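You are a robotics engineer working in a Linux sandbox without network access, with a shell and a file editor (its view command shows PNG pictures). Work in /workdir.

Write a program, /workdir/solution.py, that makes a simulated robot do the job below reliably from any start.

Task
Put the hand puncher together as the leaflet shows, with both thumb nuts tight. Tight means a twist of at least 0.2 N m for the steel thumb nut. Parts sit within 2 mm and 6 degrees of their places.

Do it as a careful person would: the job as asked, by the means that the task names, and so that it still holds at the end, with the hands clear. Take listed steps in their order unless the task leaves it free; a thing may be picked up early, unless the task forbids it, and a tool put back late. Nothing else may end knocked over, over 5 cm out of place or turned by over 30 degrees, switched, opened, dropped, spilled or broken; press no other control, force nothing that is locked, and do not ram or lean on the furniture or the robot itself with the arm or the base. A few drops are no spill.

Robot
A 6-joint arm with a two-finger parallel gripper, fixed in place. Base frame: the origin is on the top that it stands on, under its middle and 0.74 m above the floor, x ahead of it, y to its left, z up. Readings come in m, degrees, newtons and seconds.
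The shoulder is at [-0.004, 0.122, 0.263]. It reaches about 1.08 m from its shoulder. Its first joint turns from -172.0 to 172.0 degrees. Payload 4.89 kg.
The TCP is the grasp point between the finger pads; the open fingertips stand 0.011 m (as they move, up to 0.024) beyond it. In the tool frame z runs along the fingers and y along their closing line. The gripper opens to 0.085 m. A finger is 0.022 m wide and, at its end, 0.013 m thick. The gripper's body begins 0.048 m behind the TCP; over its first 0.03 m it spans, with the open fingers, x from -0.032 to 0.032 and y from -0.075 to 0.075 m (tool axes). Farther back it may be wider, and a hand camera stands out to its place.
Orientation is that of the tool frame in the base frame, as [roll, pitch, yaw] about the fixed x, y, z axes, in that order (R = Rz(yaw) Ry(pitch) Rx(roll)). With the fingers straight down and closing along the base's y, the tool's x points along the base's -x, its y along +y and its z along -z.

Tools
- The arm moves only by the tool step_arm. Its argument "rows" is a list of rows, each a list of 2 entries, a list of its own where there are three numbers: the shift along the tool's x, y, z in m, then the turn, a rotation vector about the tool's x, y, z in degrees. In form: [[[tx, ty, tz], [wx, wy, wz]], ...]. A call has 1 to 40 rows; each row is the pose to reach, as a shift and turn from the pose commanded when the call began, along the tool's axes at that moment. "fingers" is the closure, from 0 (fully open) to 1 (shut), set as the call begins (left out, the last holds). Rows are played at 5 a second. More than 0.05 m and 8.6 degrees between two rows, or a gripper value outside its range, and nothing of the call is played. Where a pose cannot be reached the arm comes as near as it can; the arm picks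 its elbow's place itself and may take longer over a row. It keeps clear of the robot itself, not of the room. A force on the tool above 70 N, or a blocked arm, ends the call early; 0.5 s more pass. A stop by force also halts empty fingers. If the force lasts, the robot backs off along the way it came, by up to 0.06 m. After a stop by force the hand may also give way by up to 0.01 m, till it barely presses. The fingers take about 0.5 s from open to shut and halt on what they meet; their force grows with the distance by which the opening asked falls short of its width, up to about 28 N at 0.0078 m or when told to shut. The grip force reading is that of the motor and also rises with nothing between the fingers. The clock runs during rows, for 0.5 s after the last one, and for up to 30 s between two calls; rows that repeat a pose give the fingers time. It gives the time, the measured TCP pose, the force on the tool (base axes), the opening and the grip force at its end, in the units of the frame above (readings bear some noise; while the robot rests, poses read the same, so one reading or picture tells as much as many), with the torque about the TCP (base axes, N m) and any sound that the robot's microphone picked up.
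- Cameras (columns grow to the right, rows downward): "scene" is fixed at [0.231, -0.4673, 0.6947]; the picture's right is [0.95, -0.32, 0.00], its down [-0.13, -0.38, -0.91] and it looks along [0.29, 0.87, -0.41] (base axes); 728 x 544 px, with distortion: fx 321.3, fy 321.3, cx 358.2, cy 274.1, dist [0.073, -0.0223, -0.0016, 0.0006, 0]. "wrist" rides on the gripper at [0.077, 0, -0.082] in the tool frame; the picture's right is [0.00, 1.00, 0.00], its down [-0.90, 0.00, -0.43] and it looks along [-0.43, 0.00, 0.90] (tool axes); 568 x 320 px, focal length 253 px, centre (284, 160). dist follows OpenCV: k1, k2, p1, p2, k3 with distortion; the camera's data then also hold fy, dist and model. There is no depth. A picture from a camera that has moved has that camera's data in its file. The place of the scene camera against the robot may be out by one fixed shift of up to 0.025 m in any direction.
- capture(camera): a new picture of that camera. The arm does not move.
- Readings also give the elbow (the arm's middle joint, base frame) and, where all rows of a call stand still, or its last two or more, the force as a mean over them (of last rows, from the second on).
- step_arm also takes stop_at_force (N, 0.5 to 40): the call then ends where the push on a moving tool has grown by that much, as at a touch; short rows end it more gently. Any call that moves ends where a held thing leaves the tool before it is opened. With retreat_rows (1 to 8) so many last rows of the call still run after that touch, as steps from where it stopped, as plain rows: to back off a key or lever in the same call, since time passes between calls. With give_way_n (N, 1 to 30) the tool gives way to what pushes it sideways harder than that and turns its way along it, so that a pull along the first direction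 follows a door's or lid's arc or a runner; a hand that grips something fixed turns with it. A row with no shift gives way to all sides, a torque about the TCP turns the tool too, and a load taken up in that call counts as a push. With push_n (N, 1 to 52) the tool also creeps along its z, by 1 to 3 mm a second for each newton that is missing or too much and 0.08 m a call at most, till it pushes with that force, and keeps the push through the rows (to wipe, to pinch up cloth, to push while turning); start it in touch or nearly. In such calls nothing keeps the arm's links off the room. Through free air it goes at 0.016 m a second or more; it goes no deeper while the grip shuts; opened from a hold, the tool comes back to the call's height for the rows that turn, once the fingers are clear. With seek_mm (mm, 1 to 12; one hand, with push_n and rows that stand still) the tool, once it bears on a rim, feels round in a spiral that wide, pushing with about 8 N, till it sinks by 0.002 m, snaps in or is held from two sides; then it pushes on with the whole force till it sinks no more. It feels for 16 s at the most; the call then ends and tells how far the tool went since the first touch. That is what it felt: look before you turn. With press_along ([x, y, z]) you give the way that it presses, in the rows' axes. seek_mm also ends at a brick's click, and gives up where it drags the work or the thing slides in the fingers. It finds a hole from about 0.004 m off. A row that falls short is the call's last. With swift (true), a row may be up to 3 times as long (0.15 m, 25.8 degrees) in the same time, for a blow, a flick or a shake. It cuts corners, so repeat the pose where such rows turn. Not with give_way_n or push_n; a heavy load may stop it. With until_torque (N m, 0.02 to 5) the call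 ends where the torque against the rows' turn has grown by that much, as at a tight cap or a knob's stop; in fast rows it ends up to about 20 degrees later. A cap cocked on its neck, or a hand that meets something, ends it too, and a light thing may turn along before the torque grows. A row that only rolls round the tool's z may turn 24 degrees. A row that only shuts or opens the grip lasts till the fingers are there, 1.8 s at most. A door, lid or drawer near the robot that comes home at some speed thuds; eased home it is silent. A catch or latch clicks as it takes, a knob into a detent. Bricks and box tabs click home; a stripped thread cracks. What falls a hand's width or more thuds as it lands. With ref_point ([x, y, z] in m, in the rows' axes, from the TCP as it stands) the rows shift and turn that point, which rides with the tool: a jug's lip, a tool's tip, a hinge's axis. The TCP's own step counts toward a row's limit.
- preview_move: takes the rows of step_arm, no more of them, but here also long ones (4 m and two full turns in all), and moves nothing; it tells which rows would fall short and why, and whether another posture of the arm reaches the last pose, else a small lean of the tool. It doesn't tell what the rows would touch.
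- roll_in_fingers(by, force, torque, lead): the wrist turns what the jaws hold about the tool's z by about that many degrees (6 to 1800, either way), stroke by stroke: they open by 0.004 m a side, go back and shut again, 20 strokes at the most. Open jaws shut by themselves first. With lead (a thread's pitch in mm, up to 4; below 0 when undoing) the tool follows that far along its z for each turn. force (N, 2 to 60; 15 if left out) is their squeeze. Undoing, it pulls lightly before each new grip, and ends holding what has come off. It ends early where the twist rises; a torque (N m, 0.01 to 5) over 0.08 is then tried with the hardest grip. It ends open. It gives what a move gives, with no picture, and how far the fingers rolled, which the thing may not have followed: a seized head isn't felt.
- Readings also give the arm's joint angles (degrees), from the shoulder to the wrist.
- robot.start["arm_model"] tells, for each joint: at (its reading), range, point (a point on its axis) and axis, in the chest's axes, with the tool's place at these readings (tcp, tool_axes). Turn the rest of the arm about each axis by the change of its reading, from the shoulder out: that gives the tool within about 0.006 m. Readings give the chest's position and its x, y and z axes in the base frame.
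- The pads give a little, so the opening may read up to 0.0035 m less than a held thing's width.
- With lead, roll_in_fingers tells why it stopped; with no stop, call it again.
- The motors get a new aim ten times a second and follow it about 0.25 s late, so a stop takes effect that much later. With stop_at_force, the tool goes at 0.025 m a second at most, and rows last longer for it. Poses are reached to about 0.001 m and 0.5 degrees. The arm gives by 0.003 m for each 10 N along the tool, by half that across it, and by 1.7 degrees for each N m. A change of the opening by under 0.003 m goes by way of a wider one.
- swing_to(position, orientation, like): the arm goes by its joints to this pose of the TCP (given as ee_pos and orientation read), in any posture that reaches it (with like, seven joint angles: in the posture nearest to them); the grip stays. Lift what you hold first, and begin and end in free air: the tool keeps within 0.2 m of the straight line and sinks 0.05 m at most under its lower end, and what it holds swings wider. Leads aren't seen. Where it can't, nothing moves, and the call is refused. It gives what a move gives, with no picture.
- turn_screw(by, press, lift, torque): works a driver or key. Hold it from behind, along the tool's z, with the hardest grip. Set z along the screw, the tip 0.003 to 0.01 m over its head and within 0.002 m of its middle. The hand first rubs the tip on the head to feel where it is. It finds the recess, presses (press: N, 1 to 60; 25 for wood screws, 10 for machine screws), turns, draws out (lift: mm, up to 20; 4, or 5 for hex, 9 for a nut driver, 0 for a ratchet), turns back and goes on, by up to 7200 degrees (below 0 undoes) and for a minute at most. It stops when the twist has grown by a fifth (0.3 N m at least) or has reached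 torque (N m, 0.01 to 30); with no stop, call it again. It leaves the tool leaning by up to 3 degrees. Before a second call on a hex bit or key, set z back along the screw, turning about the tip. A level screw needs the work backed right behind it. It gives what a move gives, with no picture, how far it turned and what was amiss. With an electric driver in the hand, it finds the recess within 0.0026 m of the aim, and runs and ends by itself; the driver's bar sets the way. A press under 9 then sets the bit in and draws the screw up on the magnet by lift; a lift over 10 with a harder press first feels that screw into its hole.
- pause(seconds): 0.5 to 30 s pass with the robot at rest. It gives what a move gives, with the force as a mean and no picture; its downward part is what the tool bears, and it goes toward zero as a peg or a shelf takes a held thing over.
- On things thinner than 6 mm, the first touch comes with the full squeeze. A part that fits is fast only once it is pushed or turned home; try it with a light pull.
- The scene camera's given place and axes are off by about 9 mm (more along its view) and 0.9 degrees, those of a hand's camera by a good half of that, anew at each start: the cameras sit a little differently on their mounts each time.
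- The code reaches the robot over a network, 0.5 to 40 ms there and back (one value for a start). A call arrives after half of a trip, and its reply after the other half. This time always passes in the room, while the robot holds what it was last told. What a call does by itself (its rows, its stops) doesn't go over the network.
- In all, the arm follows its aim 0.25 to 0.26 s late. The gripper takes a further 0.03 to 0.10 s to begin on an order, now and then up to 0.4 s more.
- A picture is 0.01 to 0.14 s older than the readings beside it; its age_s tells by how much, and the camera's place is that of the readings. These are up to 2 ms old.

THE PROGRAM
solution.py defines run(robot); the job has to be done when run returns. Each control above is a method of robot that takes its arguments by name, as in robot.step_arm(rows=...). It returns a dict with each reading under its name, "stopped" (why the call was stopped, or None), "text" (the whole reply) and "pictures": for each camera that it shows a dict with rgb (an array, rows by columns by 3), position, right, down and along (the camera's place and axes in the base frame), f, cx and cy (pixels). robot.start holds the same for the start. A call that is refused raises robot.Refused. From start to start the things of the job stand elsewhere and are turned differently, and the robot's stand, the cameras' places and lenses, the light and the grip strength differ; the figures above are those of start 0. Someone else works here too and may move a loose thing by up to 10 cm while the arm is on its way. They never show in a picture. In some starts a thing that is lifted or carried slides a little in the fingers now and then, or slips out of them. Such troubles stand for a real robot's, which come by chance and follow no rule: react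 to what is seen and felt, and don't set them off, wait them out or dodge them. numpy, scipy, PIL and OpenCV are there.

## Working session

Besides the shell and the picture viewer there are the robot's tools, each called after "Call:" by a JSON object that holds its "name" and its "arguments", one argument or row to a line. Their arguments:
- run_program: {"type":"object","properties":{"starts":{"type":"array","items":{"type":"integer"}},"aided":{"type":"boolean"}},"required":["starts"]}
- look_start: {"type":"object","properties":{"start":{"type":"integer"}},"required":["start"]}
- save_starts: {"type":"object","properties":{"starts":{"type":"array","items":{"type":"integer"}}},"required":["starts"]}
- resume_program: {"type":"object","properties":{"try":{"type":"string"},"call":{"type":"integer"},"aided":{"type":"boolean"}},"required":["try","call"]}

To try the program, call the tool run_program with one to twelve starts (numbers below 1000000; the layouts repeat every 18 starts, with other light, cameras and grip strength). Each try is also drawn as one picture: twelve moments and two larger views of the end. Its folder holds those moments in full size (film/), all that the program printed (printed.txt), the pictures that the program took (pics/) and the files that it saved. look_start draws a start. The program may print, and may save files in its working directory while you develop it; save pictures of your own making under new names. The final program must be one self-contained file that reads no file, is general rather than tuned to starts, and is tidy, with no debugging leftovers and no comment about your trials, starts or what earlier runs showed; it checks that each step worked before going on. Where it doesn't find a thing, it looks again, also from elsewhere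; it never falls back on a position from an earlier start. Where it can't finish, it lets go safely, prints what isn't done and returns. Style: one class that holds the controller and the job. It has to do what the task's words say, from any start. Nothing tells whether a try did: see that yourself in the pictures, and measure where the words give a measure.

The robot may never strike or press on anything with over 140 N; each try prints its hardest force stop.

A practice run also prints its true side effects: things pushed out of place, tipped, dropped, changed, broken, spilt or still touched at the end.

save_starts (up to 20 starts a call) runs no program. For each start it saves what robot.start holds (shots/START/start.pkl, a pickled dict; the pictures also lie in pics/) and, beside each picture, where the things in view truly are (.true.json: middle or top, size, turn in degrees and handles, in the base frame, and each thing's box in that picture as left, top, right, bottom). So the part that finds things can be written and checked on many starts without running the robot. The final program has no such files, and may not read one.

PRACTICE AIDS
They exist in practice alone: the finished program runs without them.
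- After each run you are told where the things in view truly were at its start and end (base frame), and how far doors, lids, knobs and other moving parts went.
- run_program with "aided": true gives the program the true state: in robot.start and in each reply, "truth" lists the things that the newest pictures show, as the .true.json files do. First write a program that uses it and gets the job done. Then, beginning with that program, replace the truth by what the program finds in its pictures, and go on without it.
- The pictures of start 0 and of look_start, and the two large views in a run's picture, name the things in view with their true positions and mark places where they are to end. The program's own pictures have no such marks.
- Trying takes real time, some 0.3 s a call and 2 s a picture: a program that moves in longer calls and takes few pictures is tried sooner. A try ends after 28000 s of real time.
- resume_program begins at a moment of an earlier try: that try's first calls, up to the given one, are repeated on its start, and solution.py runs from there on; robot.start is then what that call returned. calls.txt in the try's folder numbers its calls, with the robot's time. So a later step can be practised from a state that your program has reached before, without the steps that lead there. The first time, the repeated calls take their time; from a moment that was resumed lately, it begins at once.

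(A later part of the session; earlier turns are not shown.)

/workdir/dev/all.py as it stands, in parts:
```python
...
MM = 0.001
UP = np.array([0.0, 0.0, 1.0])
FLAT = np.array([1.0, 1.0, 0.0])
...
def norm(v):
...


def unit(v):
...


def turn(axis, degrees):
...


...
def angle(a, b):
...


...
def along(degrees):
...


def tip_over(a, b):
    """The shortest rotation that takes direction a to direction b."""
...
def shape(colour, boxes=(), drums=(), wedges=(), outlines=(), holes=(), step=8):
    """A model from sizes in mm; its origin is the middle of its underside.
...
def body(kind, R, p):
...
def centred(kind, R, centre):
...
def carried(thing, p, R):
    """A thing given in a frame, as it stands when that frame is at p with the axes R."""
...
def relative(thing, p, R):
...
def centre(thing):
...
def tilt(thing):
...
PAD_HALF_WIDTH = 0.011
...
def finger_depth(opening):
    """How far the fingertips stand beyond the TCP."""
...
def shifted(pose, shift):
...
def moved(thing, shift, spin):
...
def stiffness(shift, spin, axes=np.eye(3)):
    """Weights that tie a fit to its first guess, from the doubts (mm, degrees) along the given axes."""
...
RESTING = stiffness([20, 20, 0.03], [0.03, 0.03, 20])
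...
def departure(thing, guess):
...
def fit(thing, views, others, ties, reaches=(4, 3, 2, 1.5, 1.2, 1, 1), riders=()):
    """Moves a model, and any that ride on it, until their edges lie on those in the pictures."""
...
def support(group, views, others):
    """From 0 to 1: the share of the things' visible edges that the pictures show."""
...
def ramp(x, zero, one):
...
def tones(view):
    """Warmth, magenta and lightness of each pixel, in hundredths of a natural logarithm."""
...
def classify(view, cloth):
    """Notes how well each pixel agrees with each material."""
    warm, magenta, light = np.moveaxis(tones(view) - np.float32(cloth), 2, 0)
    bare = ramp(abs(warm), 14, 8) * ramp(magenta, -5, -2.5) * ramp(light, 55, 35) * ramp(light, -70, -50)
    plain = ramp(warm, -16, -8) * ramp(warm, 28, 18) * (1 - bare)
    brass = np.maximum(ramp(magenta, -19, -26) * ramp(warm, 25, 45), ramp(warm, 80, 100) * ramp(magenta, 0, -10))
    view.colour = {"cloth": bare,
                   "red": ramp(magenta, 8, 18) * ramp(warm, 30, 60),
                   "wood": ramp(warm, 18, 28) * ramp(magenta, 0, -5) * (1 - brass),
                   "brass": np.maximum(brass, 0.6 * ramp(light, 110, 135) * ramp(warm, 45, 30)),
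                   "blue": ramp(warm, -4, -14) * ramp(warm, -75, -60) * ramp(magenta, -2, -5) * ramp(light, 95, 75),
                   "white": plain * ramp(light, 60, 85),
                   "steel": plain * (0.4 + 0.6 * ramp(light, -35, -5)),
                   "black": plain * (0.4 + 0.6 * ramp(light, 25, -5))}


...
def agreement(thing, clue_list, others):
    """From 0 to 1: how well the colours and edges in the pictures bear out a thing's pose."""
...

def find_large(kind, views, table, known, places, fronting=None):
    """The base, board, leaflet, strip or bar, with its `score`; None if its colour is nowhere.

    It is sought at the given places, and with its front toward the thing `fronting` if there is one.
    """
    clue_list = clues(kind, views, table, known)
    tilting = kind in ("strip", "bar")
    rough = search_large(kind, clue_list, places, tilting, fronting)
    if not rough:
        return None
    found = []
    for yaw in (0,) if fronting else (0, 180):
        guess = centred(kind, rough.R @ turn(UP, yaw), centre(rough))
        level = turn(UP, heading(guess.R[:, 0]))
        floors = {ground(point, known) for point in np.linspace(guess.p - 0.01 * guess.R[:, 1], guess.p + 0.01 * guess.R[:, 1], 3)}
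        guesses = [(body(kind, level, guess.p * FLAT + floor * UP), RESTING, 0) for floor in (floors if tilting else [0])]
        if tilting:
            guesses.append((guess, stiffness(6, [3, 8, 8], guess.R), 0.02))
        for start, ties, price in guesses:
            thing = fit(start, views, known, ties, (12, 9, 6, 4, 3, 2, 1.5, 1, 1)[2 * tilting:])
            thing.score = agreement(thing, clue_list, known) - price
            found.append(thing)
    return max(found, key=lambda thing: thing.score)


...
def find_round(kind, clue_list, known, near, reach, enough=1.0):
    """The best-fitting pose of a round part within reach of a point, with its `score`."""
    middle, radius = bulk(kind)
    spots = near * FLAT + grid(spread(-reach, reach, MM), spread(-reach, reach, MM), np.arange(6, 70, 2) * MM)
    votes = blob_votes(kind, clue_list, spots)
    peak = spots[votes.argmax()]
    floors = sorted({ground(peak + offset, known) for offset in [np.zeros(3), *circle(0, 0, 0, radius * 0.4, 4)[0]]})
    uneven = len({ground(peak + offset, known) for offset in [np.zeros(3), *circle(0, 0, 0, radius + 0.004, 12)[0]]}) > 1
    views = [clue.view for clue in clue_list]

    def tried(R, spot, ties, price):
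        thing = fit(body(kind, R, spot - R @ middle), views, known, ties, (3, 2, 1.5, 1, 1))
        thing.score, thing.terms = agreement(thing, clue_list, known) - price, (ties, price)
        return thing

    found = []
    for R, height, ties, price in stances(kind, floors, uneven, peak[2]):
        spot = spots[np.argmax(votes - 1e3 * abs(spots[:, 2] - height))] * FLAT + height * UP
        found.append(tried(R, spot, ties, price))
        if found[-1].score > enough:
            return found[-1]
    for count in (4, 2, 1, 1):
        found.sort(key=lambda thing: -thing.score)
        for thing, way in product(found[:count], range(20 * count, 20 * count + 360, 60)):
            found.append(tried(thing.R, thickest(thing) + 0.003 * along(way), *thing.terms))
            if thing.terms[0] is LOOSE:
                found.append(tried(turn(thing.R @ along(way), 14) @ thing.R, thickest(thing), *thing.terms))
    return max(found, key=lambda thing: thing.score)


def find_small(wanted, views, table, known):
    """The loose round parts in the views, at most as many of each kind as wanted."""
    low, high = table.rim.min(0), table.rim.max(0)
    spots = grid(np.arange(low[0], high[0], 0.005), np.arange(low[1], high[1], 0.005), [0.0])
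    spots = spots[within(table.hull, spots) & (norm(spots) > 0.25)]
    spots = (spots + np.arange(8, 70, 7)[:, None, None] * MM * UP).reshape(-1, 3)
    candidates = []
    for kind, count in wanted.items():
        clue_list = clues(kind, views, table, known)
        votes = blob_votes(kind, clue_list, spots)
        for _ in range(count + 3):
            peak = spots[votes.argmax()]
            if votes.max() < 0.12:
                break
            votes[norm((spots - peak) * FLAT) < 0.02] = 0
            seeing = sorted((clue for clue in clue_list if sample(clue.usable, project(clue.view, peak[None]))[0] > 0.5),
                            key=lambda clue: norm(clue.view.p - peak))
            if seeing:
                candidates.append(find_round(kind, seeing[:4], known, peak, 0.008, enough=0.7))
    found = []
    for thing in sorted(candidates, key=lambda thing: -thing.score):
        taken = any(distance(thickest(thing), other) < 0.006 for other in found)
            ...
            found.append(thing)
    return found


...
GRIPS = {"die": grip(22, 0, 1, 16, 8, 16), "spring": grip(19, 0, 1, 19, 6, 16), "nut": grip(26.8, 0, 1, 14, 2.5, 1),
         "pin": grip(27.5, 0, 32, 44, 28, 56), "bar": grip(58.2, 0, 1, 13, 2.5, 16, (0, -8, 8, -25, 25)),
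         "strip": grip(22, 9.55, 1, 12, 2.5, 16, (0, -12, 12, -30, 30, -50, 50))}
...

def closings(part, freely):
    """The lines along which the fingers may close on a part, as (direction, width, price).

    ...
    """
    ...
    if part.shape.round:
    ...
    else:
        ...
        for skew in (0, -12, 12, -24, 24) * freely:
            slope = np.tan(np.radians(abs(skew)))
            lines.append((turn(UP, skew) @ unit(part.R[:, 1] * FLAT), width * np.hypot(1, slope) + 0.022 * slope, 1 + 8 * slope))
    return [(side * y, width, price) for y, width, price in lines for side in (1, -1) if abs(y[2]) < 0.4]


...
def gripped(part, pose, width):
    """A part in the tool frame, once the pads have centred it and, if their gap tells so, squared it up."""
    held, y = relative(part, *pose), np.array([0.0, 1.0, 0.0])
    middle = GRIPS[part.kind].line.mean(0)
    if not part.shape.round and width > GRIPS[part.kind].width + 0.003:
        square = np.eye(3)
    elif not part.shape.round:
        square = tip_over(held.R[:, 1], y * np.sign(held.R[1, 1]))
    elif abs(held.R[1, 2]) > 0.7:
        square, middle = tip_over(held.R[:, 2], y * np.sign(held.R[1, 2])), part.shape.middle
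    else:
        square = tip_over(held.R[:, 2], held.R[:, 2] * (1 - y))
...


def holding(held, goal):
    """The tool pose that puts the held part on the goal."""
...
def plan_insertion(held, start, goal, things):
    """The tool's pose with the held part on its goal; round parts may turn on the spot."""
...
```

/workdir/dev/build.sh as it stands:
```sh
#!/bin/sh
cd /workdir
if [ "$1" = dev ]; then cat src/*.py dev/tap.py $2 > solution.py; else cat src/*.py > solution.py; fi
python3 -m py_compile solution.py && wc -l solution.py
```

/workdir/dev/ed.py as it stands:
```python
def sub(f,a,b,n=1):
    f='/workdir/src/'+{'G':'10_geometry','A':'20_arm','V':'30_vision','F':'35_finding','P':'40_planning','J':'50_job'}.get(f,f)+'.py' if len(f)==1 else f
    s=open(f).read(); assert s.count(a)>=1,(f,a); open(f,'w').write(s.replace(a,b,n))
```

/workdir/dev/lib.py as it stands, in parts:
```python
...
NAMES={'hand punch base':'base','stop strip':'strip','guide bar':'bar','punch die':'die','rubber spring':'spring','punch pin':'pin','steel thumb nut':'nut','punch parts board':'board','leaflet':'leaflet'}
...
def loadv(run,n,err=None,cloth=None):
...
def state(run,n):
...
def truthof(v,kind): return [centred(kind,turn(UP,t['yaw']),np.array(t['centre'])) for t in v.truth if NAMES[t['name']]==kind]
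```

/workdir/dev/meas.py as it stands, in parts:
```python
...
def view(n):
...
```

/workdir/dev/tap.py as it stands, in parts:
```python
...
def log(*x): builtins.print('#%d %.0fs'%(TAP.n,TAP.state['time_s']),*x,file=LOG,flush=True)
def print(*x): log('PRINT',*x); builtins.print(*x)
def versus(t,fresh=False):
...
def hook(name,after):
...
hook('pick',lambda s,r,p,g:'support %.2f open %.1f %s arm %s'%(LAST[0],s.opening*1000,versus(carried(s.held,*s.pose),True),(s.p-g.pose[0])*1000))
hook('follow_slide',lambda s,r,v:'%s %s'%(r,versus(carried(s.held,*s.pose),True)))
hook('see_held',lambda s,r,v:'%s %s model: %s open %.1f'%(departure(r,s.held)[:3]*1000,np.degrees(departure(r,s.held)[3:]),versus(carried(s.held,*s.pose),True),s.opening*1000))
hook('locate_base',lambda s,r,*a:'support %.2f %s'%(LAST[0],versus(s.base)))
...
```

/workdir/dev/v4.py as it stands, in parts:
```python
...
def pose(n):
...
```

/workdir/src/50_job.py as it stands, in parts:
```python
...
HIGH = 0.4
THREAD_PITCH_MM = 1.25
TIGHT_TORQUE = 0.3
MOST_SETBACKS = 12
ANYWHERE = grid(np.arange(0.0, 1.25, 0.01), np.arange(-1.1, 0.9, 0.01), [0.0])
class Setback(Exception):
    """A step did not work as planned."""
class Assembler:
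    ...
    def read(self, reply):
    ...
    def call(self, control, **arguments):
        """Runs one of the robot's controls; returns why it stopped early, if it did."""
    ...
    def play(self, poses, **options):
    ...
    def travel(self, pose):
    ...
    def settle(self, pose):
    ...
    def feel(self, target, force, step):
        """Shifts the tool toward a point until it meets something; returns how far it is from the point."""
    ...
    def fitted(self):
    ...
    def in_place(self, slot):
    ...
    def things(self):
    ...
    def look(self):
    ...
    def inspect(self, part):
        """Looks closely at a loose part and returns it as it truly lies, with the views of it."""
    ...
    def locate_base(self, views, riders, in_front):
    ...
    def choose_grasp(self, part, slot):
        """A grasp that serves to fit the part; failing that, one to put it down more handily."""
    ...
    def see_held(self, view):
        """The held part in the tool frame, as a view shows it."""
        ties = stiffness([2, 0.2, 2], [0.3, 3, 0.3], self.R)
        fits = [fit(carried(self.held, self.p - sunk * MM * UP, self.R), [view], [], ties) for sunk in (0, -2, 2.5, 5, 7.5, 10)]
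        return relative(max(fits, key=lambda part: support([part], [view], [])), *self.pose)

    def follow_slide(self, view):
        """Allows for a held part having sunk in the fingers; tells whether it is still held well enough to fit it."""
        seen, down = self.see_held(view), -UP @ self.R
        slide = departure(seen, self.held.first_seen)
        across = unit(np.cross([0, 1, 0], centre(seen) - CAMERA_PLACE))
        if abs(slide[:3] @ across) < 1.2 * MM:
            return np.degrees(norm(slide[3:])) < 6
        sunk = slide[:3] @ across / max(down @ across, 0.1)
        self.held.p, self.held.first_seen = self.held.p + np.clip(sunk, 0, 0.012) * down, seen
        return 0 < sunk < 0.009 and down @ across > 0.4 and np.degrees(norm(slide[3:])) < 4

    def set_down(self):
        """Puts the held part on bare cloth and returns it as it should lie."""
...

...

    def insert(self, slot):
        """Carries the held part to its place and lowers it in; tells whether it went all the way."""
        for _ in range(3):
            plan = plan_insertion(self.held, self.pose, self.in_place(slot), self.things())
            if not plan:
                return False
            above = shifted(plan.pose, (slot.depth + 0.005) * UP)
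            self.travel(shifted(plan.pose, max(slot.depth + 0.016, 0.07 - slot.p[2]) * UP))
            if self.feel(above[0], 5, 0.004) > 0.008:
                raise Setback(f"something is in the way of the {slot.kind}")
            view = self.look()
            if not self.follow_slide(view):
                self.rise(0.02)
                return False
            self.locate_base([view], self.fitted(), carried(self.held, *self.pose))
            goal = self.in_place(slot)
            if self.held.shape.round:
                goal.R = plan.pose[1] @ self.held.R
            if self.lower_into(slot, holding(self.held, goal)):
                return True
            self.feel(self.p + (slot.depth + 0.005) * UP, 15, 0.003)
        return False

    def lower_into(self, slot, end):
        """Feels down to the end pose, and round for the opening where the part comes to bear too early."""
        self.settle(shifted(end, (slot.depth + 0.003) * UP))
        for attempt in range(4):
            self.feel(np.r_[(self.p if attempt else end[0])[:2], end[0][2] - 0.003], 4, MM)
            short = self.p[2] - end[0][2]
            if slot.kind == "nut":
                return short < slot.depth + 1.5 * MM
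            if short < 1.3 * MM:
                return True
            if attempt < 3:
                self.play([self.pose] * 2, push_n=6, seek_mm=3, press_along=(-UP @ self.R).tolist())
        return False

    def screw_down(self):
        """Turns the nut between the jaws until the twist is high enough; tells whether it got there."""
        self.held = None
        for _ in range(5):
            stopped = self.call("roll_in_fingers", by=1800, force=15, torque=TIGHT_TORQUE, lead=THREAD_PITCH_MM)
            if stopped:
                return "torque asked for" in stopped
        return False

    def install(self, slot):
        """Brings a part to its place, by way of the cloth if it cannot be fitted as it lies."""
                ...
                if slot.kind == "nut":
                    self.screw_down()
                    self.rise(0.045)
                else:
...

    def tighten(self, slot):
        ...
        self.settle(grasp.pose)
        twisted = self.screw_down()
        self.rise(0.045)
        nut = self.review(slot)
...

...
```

View /workdir/dev/a.png

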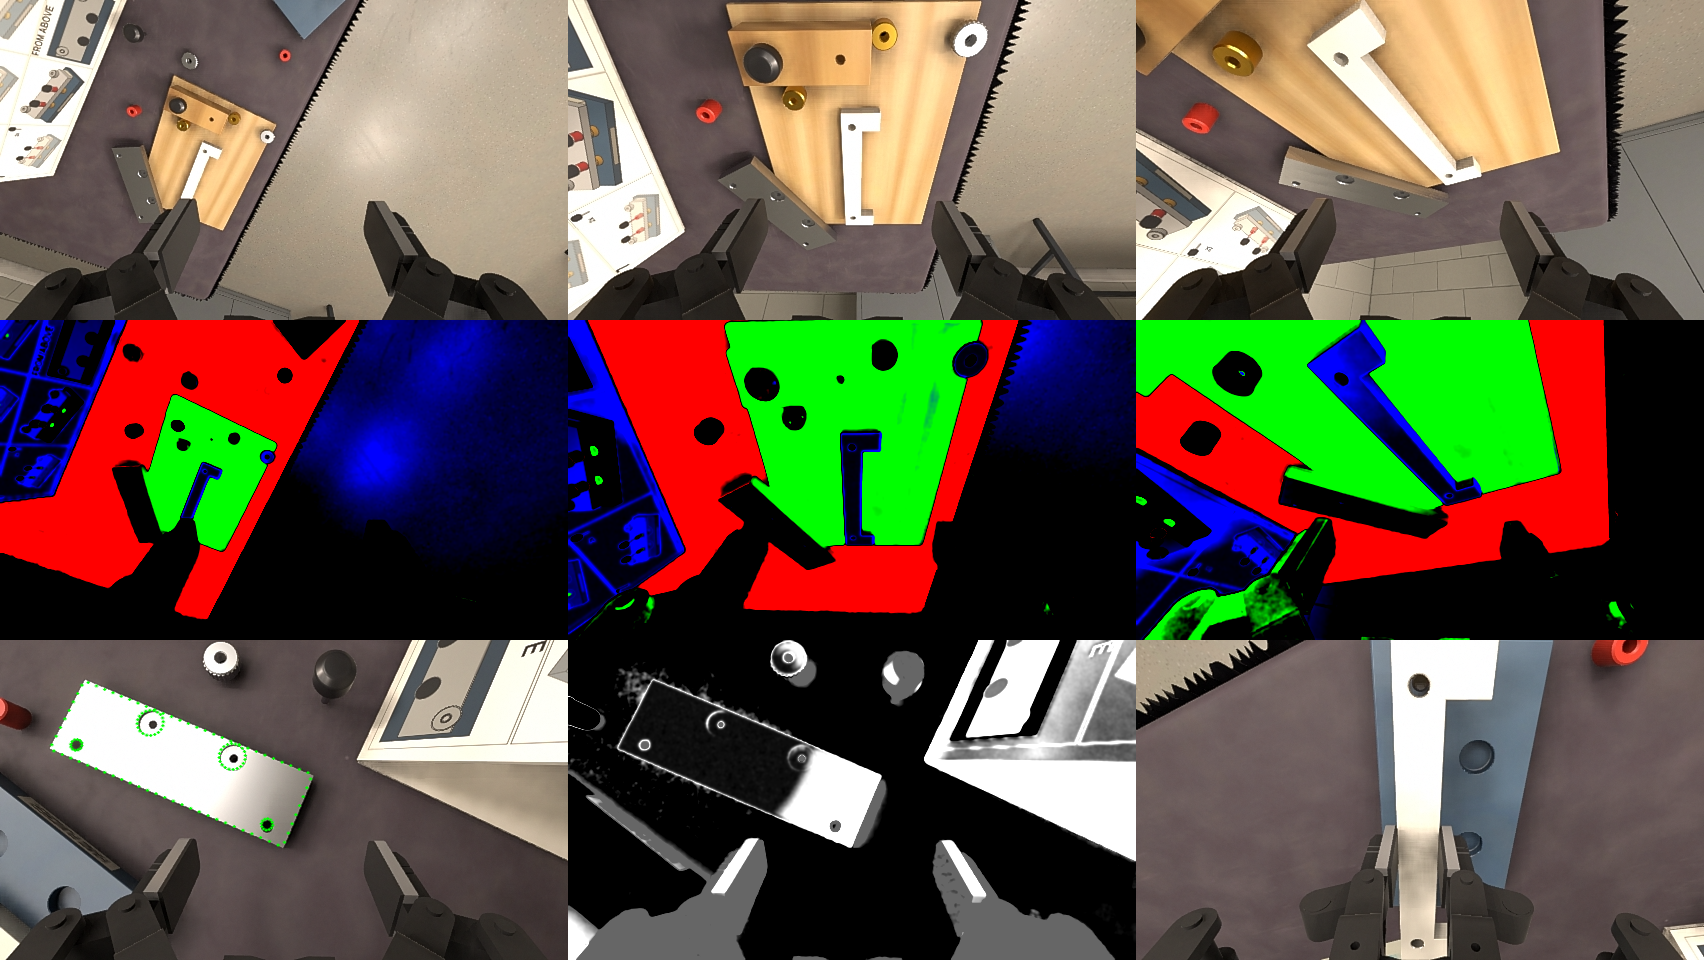

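```bash
cd /workdir/dev && python3 - <<'EOF'
from ed import sub
sub('F','''    warm, magenta, light = np.moveaxis(tones(view) - np.float32(cloth), 2, 0)
''','''    warm, magenta, light = np.moveaxis(tones(view) - np.float32(cloth), 2, 0)
    overexposed = ramp(cv2.blur(view.rgb, (3, 3)).min(2).astype(np.float32), 205, 228)
    warm *= 1 - overexposed
''')
sub('F','''    found = []
    for yaw in (0,) if fronting else (0, 180):
''','''
    def tried(guess, ties, price):
        thing = fit(guess, views, known, ties, (12, 9, 6, 4, 3, 2, 1.5, 1, 1)[2 * tilting:])
        thing.score, thing.terms = agreement(thing, clue_list, known) - price, (ties, price)
        return thing

    found = []
    for yaw in (0,) if fronting else (0, 180):
''')
sub('F','''        guesses = [(body(kind, level, guess.p * FLAT + floor * UP), RESTING, 0) for floor in (floors if tilting else [0])]
        if tilting:
            guesses.append((guess, stiffness(6, [3, 8, 8], guess.R), 0.02))
        for start, ties, price in guesses:
            thing = fit(start, views, known, ties, (12, 9, 6, 4, 3, 2, 1.5, 1, 1)[2 * tilting:])
            thing.score = agreement(thing, clue_list, known) - price
            found.append(thing)
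    return max(found, key=lambda thing: thing.score)
''','''        found += [tried(body(kind, level, guess.p * FLAT + floor * UP), RESTING, 0) for floor in (floors if tilting else [0])]
        if tilting:
            found.append(tried(guess, stiffness(6, [3, 8, 8], guess.R), 0.02))
    for thing in best_of(found, 2) if tilting and best_of(found, 1)[0].score < 0.75 else []:
        found += [tried(moved(thing, 0.008 * thing.R @ along(way), np.zeros(3)), *thing.terms) for way in range(0, 360, 90)]
    return best_of(found, 1)[0]
''')
sub('F','''def find_large(''','''def best_of(things, count):
    return sorted(things, key=lambda thing: -thing.score)[:count]


def find_large(''')
sub('F','''        found.sort(key=lambda thing: -thing.score)
        for thing, way in product(found[:count], range''','''        for thing, way in product(best_of(found, count), range''')
sub('F','''    return max(found, key=lambda thing: thing.score)
''','''    return best_of(found, 1)[0]
''')
sub('F','for thing in sorted(candidates, key=lambda thing: -thing.score):','for thing in best_of(candidates, len(candidates)):')
# ---- skew from the opening
sub('P','''            slope = np.tan(np.radians(abs(skew)))
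            lines.append((turn(UP, skew) @ unit(part.R[:, 1] * FLAT), width * np.hypot(1, slope) + 0.022 * slope, 1 + 8 * slope))
''','''            lines.append((turn(UP, skew) @ unit(part.R[:, 1] * FLAT), width_askew(part.kind, abs(skew)), 1 + 0.15 * abs(skew)))
''')
sub('P','''def closings(''','''def width_askew(kind, skew):
    """The gap between the pads when they hold a long part that many degrees askew."""
    return GRIPS[kind].width / np.cos(np.radians(skew)) + 2 * PAD_HALF_WIDTH * np.tan(np.radians(skew))


def closings(''')
sub('P','''    """A part in the tool frame, once the pads have centred it and, if their gap tells so, squared it up."""''','''    """A part in the tool frame, once the pads have centred it and squared it up as far as their gap tells."""''')
sub('P','''    if not part.shape.round and width > GRIPS[part.kind].width + 0.003:
        square = np.eye(3)
    elif not part.shape.round:
        square = tip_over(held.R[:, 1], y * np.sign(held.R[1, 1]))
''','''    if not part.shape.round:
        side, skews = y * np.sign(held.R[1, 1]), np.arange(5, 40)
        left = np.interp(width, width_askew(part.kind, skews), skews, left=0) / max(angle(held.R[:, 1], side), 5)
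        square = tip_over(held.R[:, 1], side + min(left, 1) * (held.R[:, 1] - side))
''')
# ---- slides
s=open('/workdir/src/50_job.py').read()
a=s.index('        ties = stiffness([2, 0.2, 2], [0.3, 3, 0.3], self.R)'); b=s.index('    def set_down(self):')
s=s[:a]+'''        ties = stiffness([2, 0.2, 2], [0.3, 3, 0.3], self.R)
        fits = [fit(carried(self.held, self.p + rise * MM * UP, self.R), [view], [], ties) for rise in (0, -2, 2)]
        return relative(max(fits, key=lambda part: support([part], [view], [])), *self.pose)

    def follow_slide(self, view):
        """Allows for a held part having sunk in the fingers; tells whether it is still held well enough to fit it."""
        first, down, depths = self.held.first_seen, -UP @ self.R, np.arange(0, 12.5, 0.5) * MM
        matches = [support([carried(first, self.p - depth * UP, self.R)], [view], []) for depth in depths]
        sunk = depths[np.argmax(matches)]
        if sunk > MM:
            self.held.p, first.p = self.held.p + sunk * down, first.p + sunk * down
        return sunk < 0.009 and np.degrees(norm(departure(self.see_held(view), first)[3:])) < 6

'''+s[b:]
a=s.index('    def screw_down(self):'); b=s.index('    def install(self, slot):')
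s=s[:a]+'''    def twist(self, degrees, torque):
        """Turns the nut between the jaws; tells whether its twist reached the torque on the way."""
        stopped = self.call("roll_in_fingers", by=degrees, force=15, torque=torque, lead=THREAD_PITCH / MM)
        return "torque asked for" in (stopped or "")

    def screw_down(self, slot):
        """Turns a nut till it bears, or till the fingertips are about to touch the bar; tells whether it bears."""
        self.held = None
        for _ in range(6):
            room = self.p[2] - finger_depth(GRIPS["nut"].width) - self.in_place(slot).p[2] - 0.8 * MM
            if room < 0.1 * MM:
                break
            if self.twist(min(360 * room / THREAD_PITCH, 1800), TIGHT_TORQUES[-1]):
                return True
        return False

'''+s[b:]
s=s.replace('''                    self.screw_down()
''','''                    self.screw_down(slot)
''').replace('''        twisted = self.screw_down()
''','''        twisted = self.screw_down(slot) and any(self.twist(90, torque) for torque in TIGHT_TORQUES)
''').replace('''THREAD_PITCH_MM = 1.25
TIGHT_TORQUE = 0.3
''','''THREAD_PITCH = 1.25 * MM
TIGHT_TORQUES = (0.3, 0.26, 0.23)  # N m; the lower ones serve where the pads slip before the first is reached
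''').replace('''            if short < 1.3 * MM:
''','''            if short < max(1.3 * MM, slot.depth / 4 if attempt else 0):
''')
open('/workdir/src/50_job.py','w').write(s)
EOF
cat > t20.py <<'EOF'
# replay the slide measure: first_seen from truth at the pick view
from lib import *
import re
for run in sys.argv[1:]:
    L=open(f'/workdir/runs/{run}/log.txt').read().split('\n'); pick=None
    for l in L:
        m=re.match(r'#(\d+) \d+s see_held .* model: (!!)?(\w+) t(\d+)/(\d+) d\[(.*?)\]',l)
        if ' inspect ' in l: pick=None
        if not m: continue
        n=int(m[1]); a=state(run,n); v=loadv(run,n,a.mount_error); kind=m[3]
        T=[t for t in v.truth if NAMES[t['name']]==kind]
        if not T: continue
        t=min(T,key=lambda t:norm(np.array(t['centre'])-v.tool_p)); tb=centred(kind,turn(UP,t['yaw']),np.array(t['centre']))
        a.p,a.R=a.pose=v.tool_p,v.tool_R
        if pick is None:
            if t['tilt']>2: pick=0; continue
            a.held=relative(tb,*a.pose); pick=a.see_held(v); true0=a.held; s0=support([carried(pick,*a.pose)],[v],[])
        elif pick:
            D=np.arange(0,12.5,.5)*MM; M=[support([carried(pick,a.p-d*UP,a.R)],[v],[]) for d in D]
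            tr=(centre(carried(true0,*a.pose))-t['centre'])[2]*1000
            if D[np.argmax(M)]>.4*MM or tr>1.5 or max(M)<.7*s0: print(run[-2:],n,kind,'true %.1f found %.1f  s0 %.2f best %.2f at0 %.2f'%(tr,D[np.argmax(M)]*1000,s0,max(M),M[0]))
EOF
python3 t20.py 009_start18 009_start19 009_start21 009_start27 010_start{20,21,23,25,27,33,34,35}
```

```text
18 45 die true 0.6 found 2.0  s0 0.70 best 0.72 at0 0.66
18 111 die true 0.1 found 0.5  s0 0.73 best 0.71 at0 0.69
18 231 bar true 7.1 found 6.0  s0 0.80 best 0.86 at0 0.27
18 448 spring true -0.0 found 0.5  s0 0.71 best 0.73 at0 0.69
18 473 spring true 0.8 found 0.5  s0 0.72 best 0.69 at0 0.68
18 609 pin true 0.3 found 0.5  s0 0.75 best 0.70 at0 0.68
19 107 die true 0.5 found 1.5  s0 0.67 best 0.71 at0 0.63
19 338 nut true 0.4 found 1.0  s0 0.67 best 0.66 at0 0.64
19 365 nut true -0.0 found 1.0  s0 0.60 best 0.58 at0 0.56
19 424 spring true 0.0 found 0.5  s0 0.72 best 0.72 at0 0.72
19 448 spring true 0.2 found 0.5  s0 0.73 best 0.74 at0 0.73
19 494 pin true -0.8 found 0.5  s0 0.67 best 0.64 at0 0.60
21 52 die true 0.9 found 2.0  s0 0.64 best 0.62 at0 0.62
21 96 die true 0.6 found 3.5  s0 0.70 best 0.72 at0 0.62
21 117 die true 0.4 found 1.5  s0 0.70 best 0.69 at0 0.69
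21 192 bar true 0.2 found 0.5  s0 0.83 best 0.72 at0 0.71
21 246 nut true -0.2 found 1.0  s0 0.71 best 0.53 at0 0.52
21 378 pin true -0.5 found 0.5  s0 0.60 best 0.64 at0 0.62
27 64 die true 0.6 found 1.0  s0 0.72 best 0.75 at0 0.75
27 133 strip true 4.1 found 4.5  s0 0.81 best 0.82 at0 0.75
27 212 strip true 3.0 found 3.5  s0 0.81 best 0.81 at0 0.77
27 235 strip true 0.9 found 2.5  s0 0.80 best 0.81 at0 0.80
27 258 strip true 0.8 found 1.5  s0 0.81 best 0.80 at0 0.80
27 369 nut true 0.2 found 0.5  s0 0.55 best 0.39 at0 0.35
27 395 nut true -0.2 found 1.5  s0 0.54 best 0.50 at0 0.48
27 456 spring true 0.4 found 1.0  s0 0.72 best 0.75 at0 0.63
27 600 pin true -0.1 found 0.5  s0 0.73 best 0.72 at0 0.71
27 624 pin true 0.1 found 2.0  s0 0.75 best 0.71 at0 0.70
20 66 strip true 0.7 found 3.0  s0 0.80 best 0.81 at0 0.80
21 47 strip true 0.4 found 1.0  s0 0.80 best 0.80 at0 0.80
21 74 bar true 0.4 found 0.5  s0 0.83 best 0.75 at0 0.74
23 64 strip true 0.2 found 1.0  s0 0.80 best 0.77 at0 0.77
23 118 nut true 1.6 found 0.5  s0 0.57 best 0.60 at0 0.54
25 48 strip true 0.3 found 5.0  s0 0.80 best 0.80 at0 0.79
25 79 bar true 4.3 found 5.0  s0 0.76 best 0.76 at0 0.44
25 106 nut true -0.2 found 1.0  s0 0.61 best 0.54 at0 0.52
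27 126 strip true 0.3 found 0.5  s0 0.80 best 0.81 at0 0.80
27 181 nut true -0.4 found 0.5  s0 0.74 best 0.53 at0 0.51
33 66 strip true 0.5 found 1.0  s0 0.80 best 0.80 at0 0.80
33 94 bar true -0.3 found 0.5  s0 0.82 best 0.68 at0 0.68
34 272 strip true 4.1 found 3.5  s0 0.80 best 0.80 at0 0.77
34 285 strip true 3.8 found 3.0  s0 0.80 best 0.80 at0 0.79
34 298 strip true 2.4 found 2.0  s0 0.80 best 0.63 at0 0.58
34 364 bar true -4.9 found 0.0  s0 0.84 best 0.33 at0 0.33
34 387 bar true 0.0 found 1.0  s0 0.74 best 0.74 at0 0.73
35 67 strip true -0.1 found 1.0  s0 0.80 best 0.79 at0 0.77
35 122 nut true 0.2 found 1.0  s0 0.67 best 0.57 at0 0.54
```

```bash
cd /workdir/dev && python3 - <<'EOF'
from ed import sub
s=open('/workdir/src/50_job.py').read()
a=s.index('    def follow_slide(self, view):'); b=s.index('    def set_down(self):')
s=s[:a]+s[b:]
a=s.index('    def lower_into(self, slot, end):'); b=s.index('    def twist(self')
s=s[:a]+'''    def lower_into(self, slot, end):
        """Feels down to the end pose, and round for the opening where the part comes to bear too early.

        A part that has sunk in the fingers is home early: it is then hemmed in, or has gone most of a long way.
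        """
        self.settle(shifted(end, (slot.depth + 0.003 if slot.kind == "nut" else slot.depth + 0.006) * UP))
        before, hemmed_in = np.inf, False
        for attempt in range(4):
            self.feel(np.r_[(self.p if attempt else end[0])[:2], end[0][2] - 0.003], 4, MM)
            short = self.p[2] - end[0][2]
            if slot.kind == "nut":
                return short < slot.depth + 1.5 * MM
            stays = before - short < 1.5 * MM and short < LONGEST_SLIDE
            if short < 1.3 * MM or stays and (hemmed_in or slot.depth > 2 * LONGEST_SLIDE):
                return True
            if attempt < 3:
                before = short
                hemmed_in = self.play([self.pose] * 2, push_n=6, seek_mm=3, press_along=(-UP @ self.R).tolist())
        return False

'''+s[b:]
s=s.replace('''        self.settle(shifted(end, (slot.depth + 0.003 if slot.kind == "nut" else slot.depth + 0.006) * UP))''','''        self.settle(shifted(end, (slot.depth + LONGEST_SLIDE) * UP))''')
a=s.index('    def insert(self, slot):'); b=s.index('    def lower_into(self')
s=s[:a]+'''    def insert(self, slot):
        """Carries the held part to its place and lowers it in; tells whether it went all the way."""
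        for _ in range(2):
            plan = plan_insertion(self.held, self.pose, self.in_place(slot), self.things())
            if not plan:
                return False
            self.travel(shifted(plan.pose, max(slot.depth + 0.016, 0.07 - slot.p[2]) * UP))
            if self.feel(plan.pose[0] + (slot.depth + LONGEST_SLIDE) * UP, 5, 0.004) > 0.006:
                raise Setback(f"something is in the way of the {slot.kind}")
            view = self.look()
            if np.degrees(norm(departure(self.see_held(view), self.held.first_seen)[3:])) > 6:
                return False
            self.locate_base([view], self.fitted(), carried(self.held, *self.pose))
            goal = self.in_place(slot)
            if self.held.shape.round:
                goal.R = plan.pose[1] @ self.held.R
            end = holding(self.held, goal)
            if self.lower_into(slot, end):
                return True
            self.feel(np.r_[self.p[:2], end[0][2] + slot.depth + 0.016], 15, 0.003)
        return False

'''+s[b:]
s=s.replace('''MOST_SETBACKS = 12''','''LONGEST_SLIDE = 0.009
MOST_SETBACKS = 12''')
open('/workdir/src/50_job.py','w').write(s)
sub('/workdir/dev/tap.py',"hook('follow_slide',lambda s,r,v:'%s %s'%(r,versus(carried(s.held,*s.pose),True)))\n","")
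EOF
cat > lab.py <<'EOF'

def _assemble(self):
    for part in list(self.loose):
        try: part=self.inspect(part); self.choose_grasp(part,[s for s in self.slots if s.kind==part.kind][0])
        except Setback as e: log('PRINT',e)
    raise KeyboardInterrupt
Assembler.assemble=_assemble
_run=run
def run(robot):
    try: _run(robot)
    except KeyboardInterrupt: pass
EOF
python3 - <<'EOF'
from lib import *
run='010_start34'; a=state(run,340)
for ns,kind in (((336,338,340),'bar'),((93,95,97),'strip')):
    V=[loadv(run,k,a.mount_error,a.cloth) for k in ns]; t=truthof(V[-1],kind)[0]; o=a.scenery+[a.base]
    f=find_large(kind,V,a.table,o,ANYWHERE[norm(ANYWHERE-t.p*FLAT)<.03]); print(f.score,(centre(f)-centre(t))*1000,tilt(f))
EOF
./build.sh dev dev/lab.py
```

```text
0.8208283250662405 [-0.957 -1.097  0.007] 0.007438668053173838
0.8827226566474913 [-0.178 -0.389 -0.495] 0.008133063490301797
1656 solution.py
```

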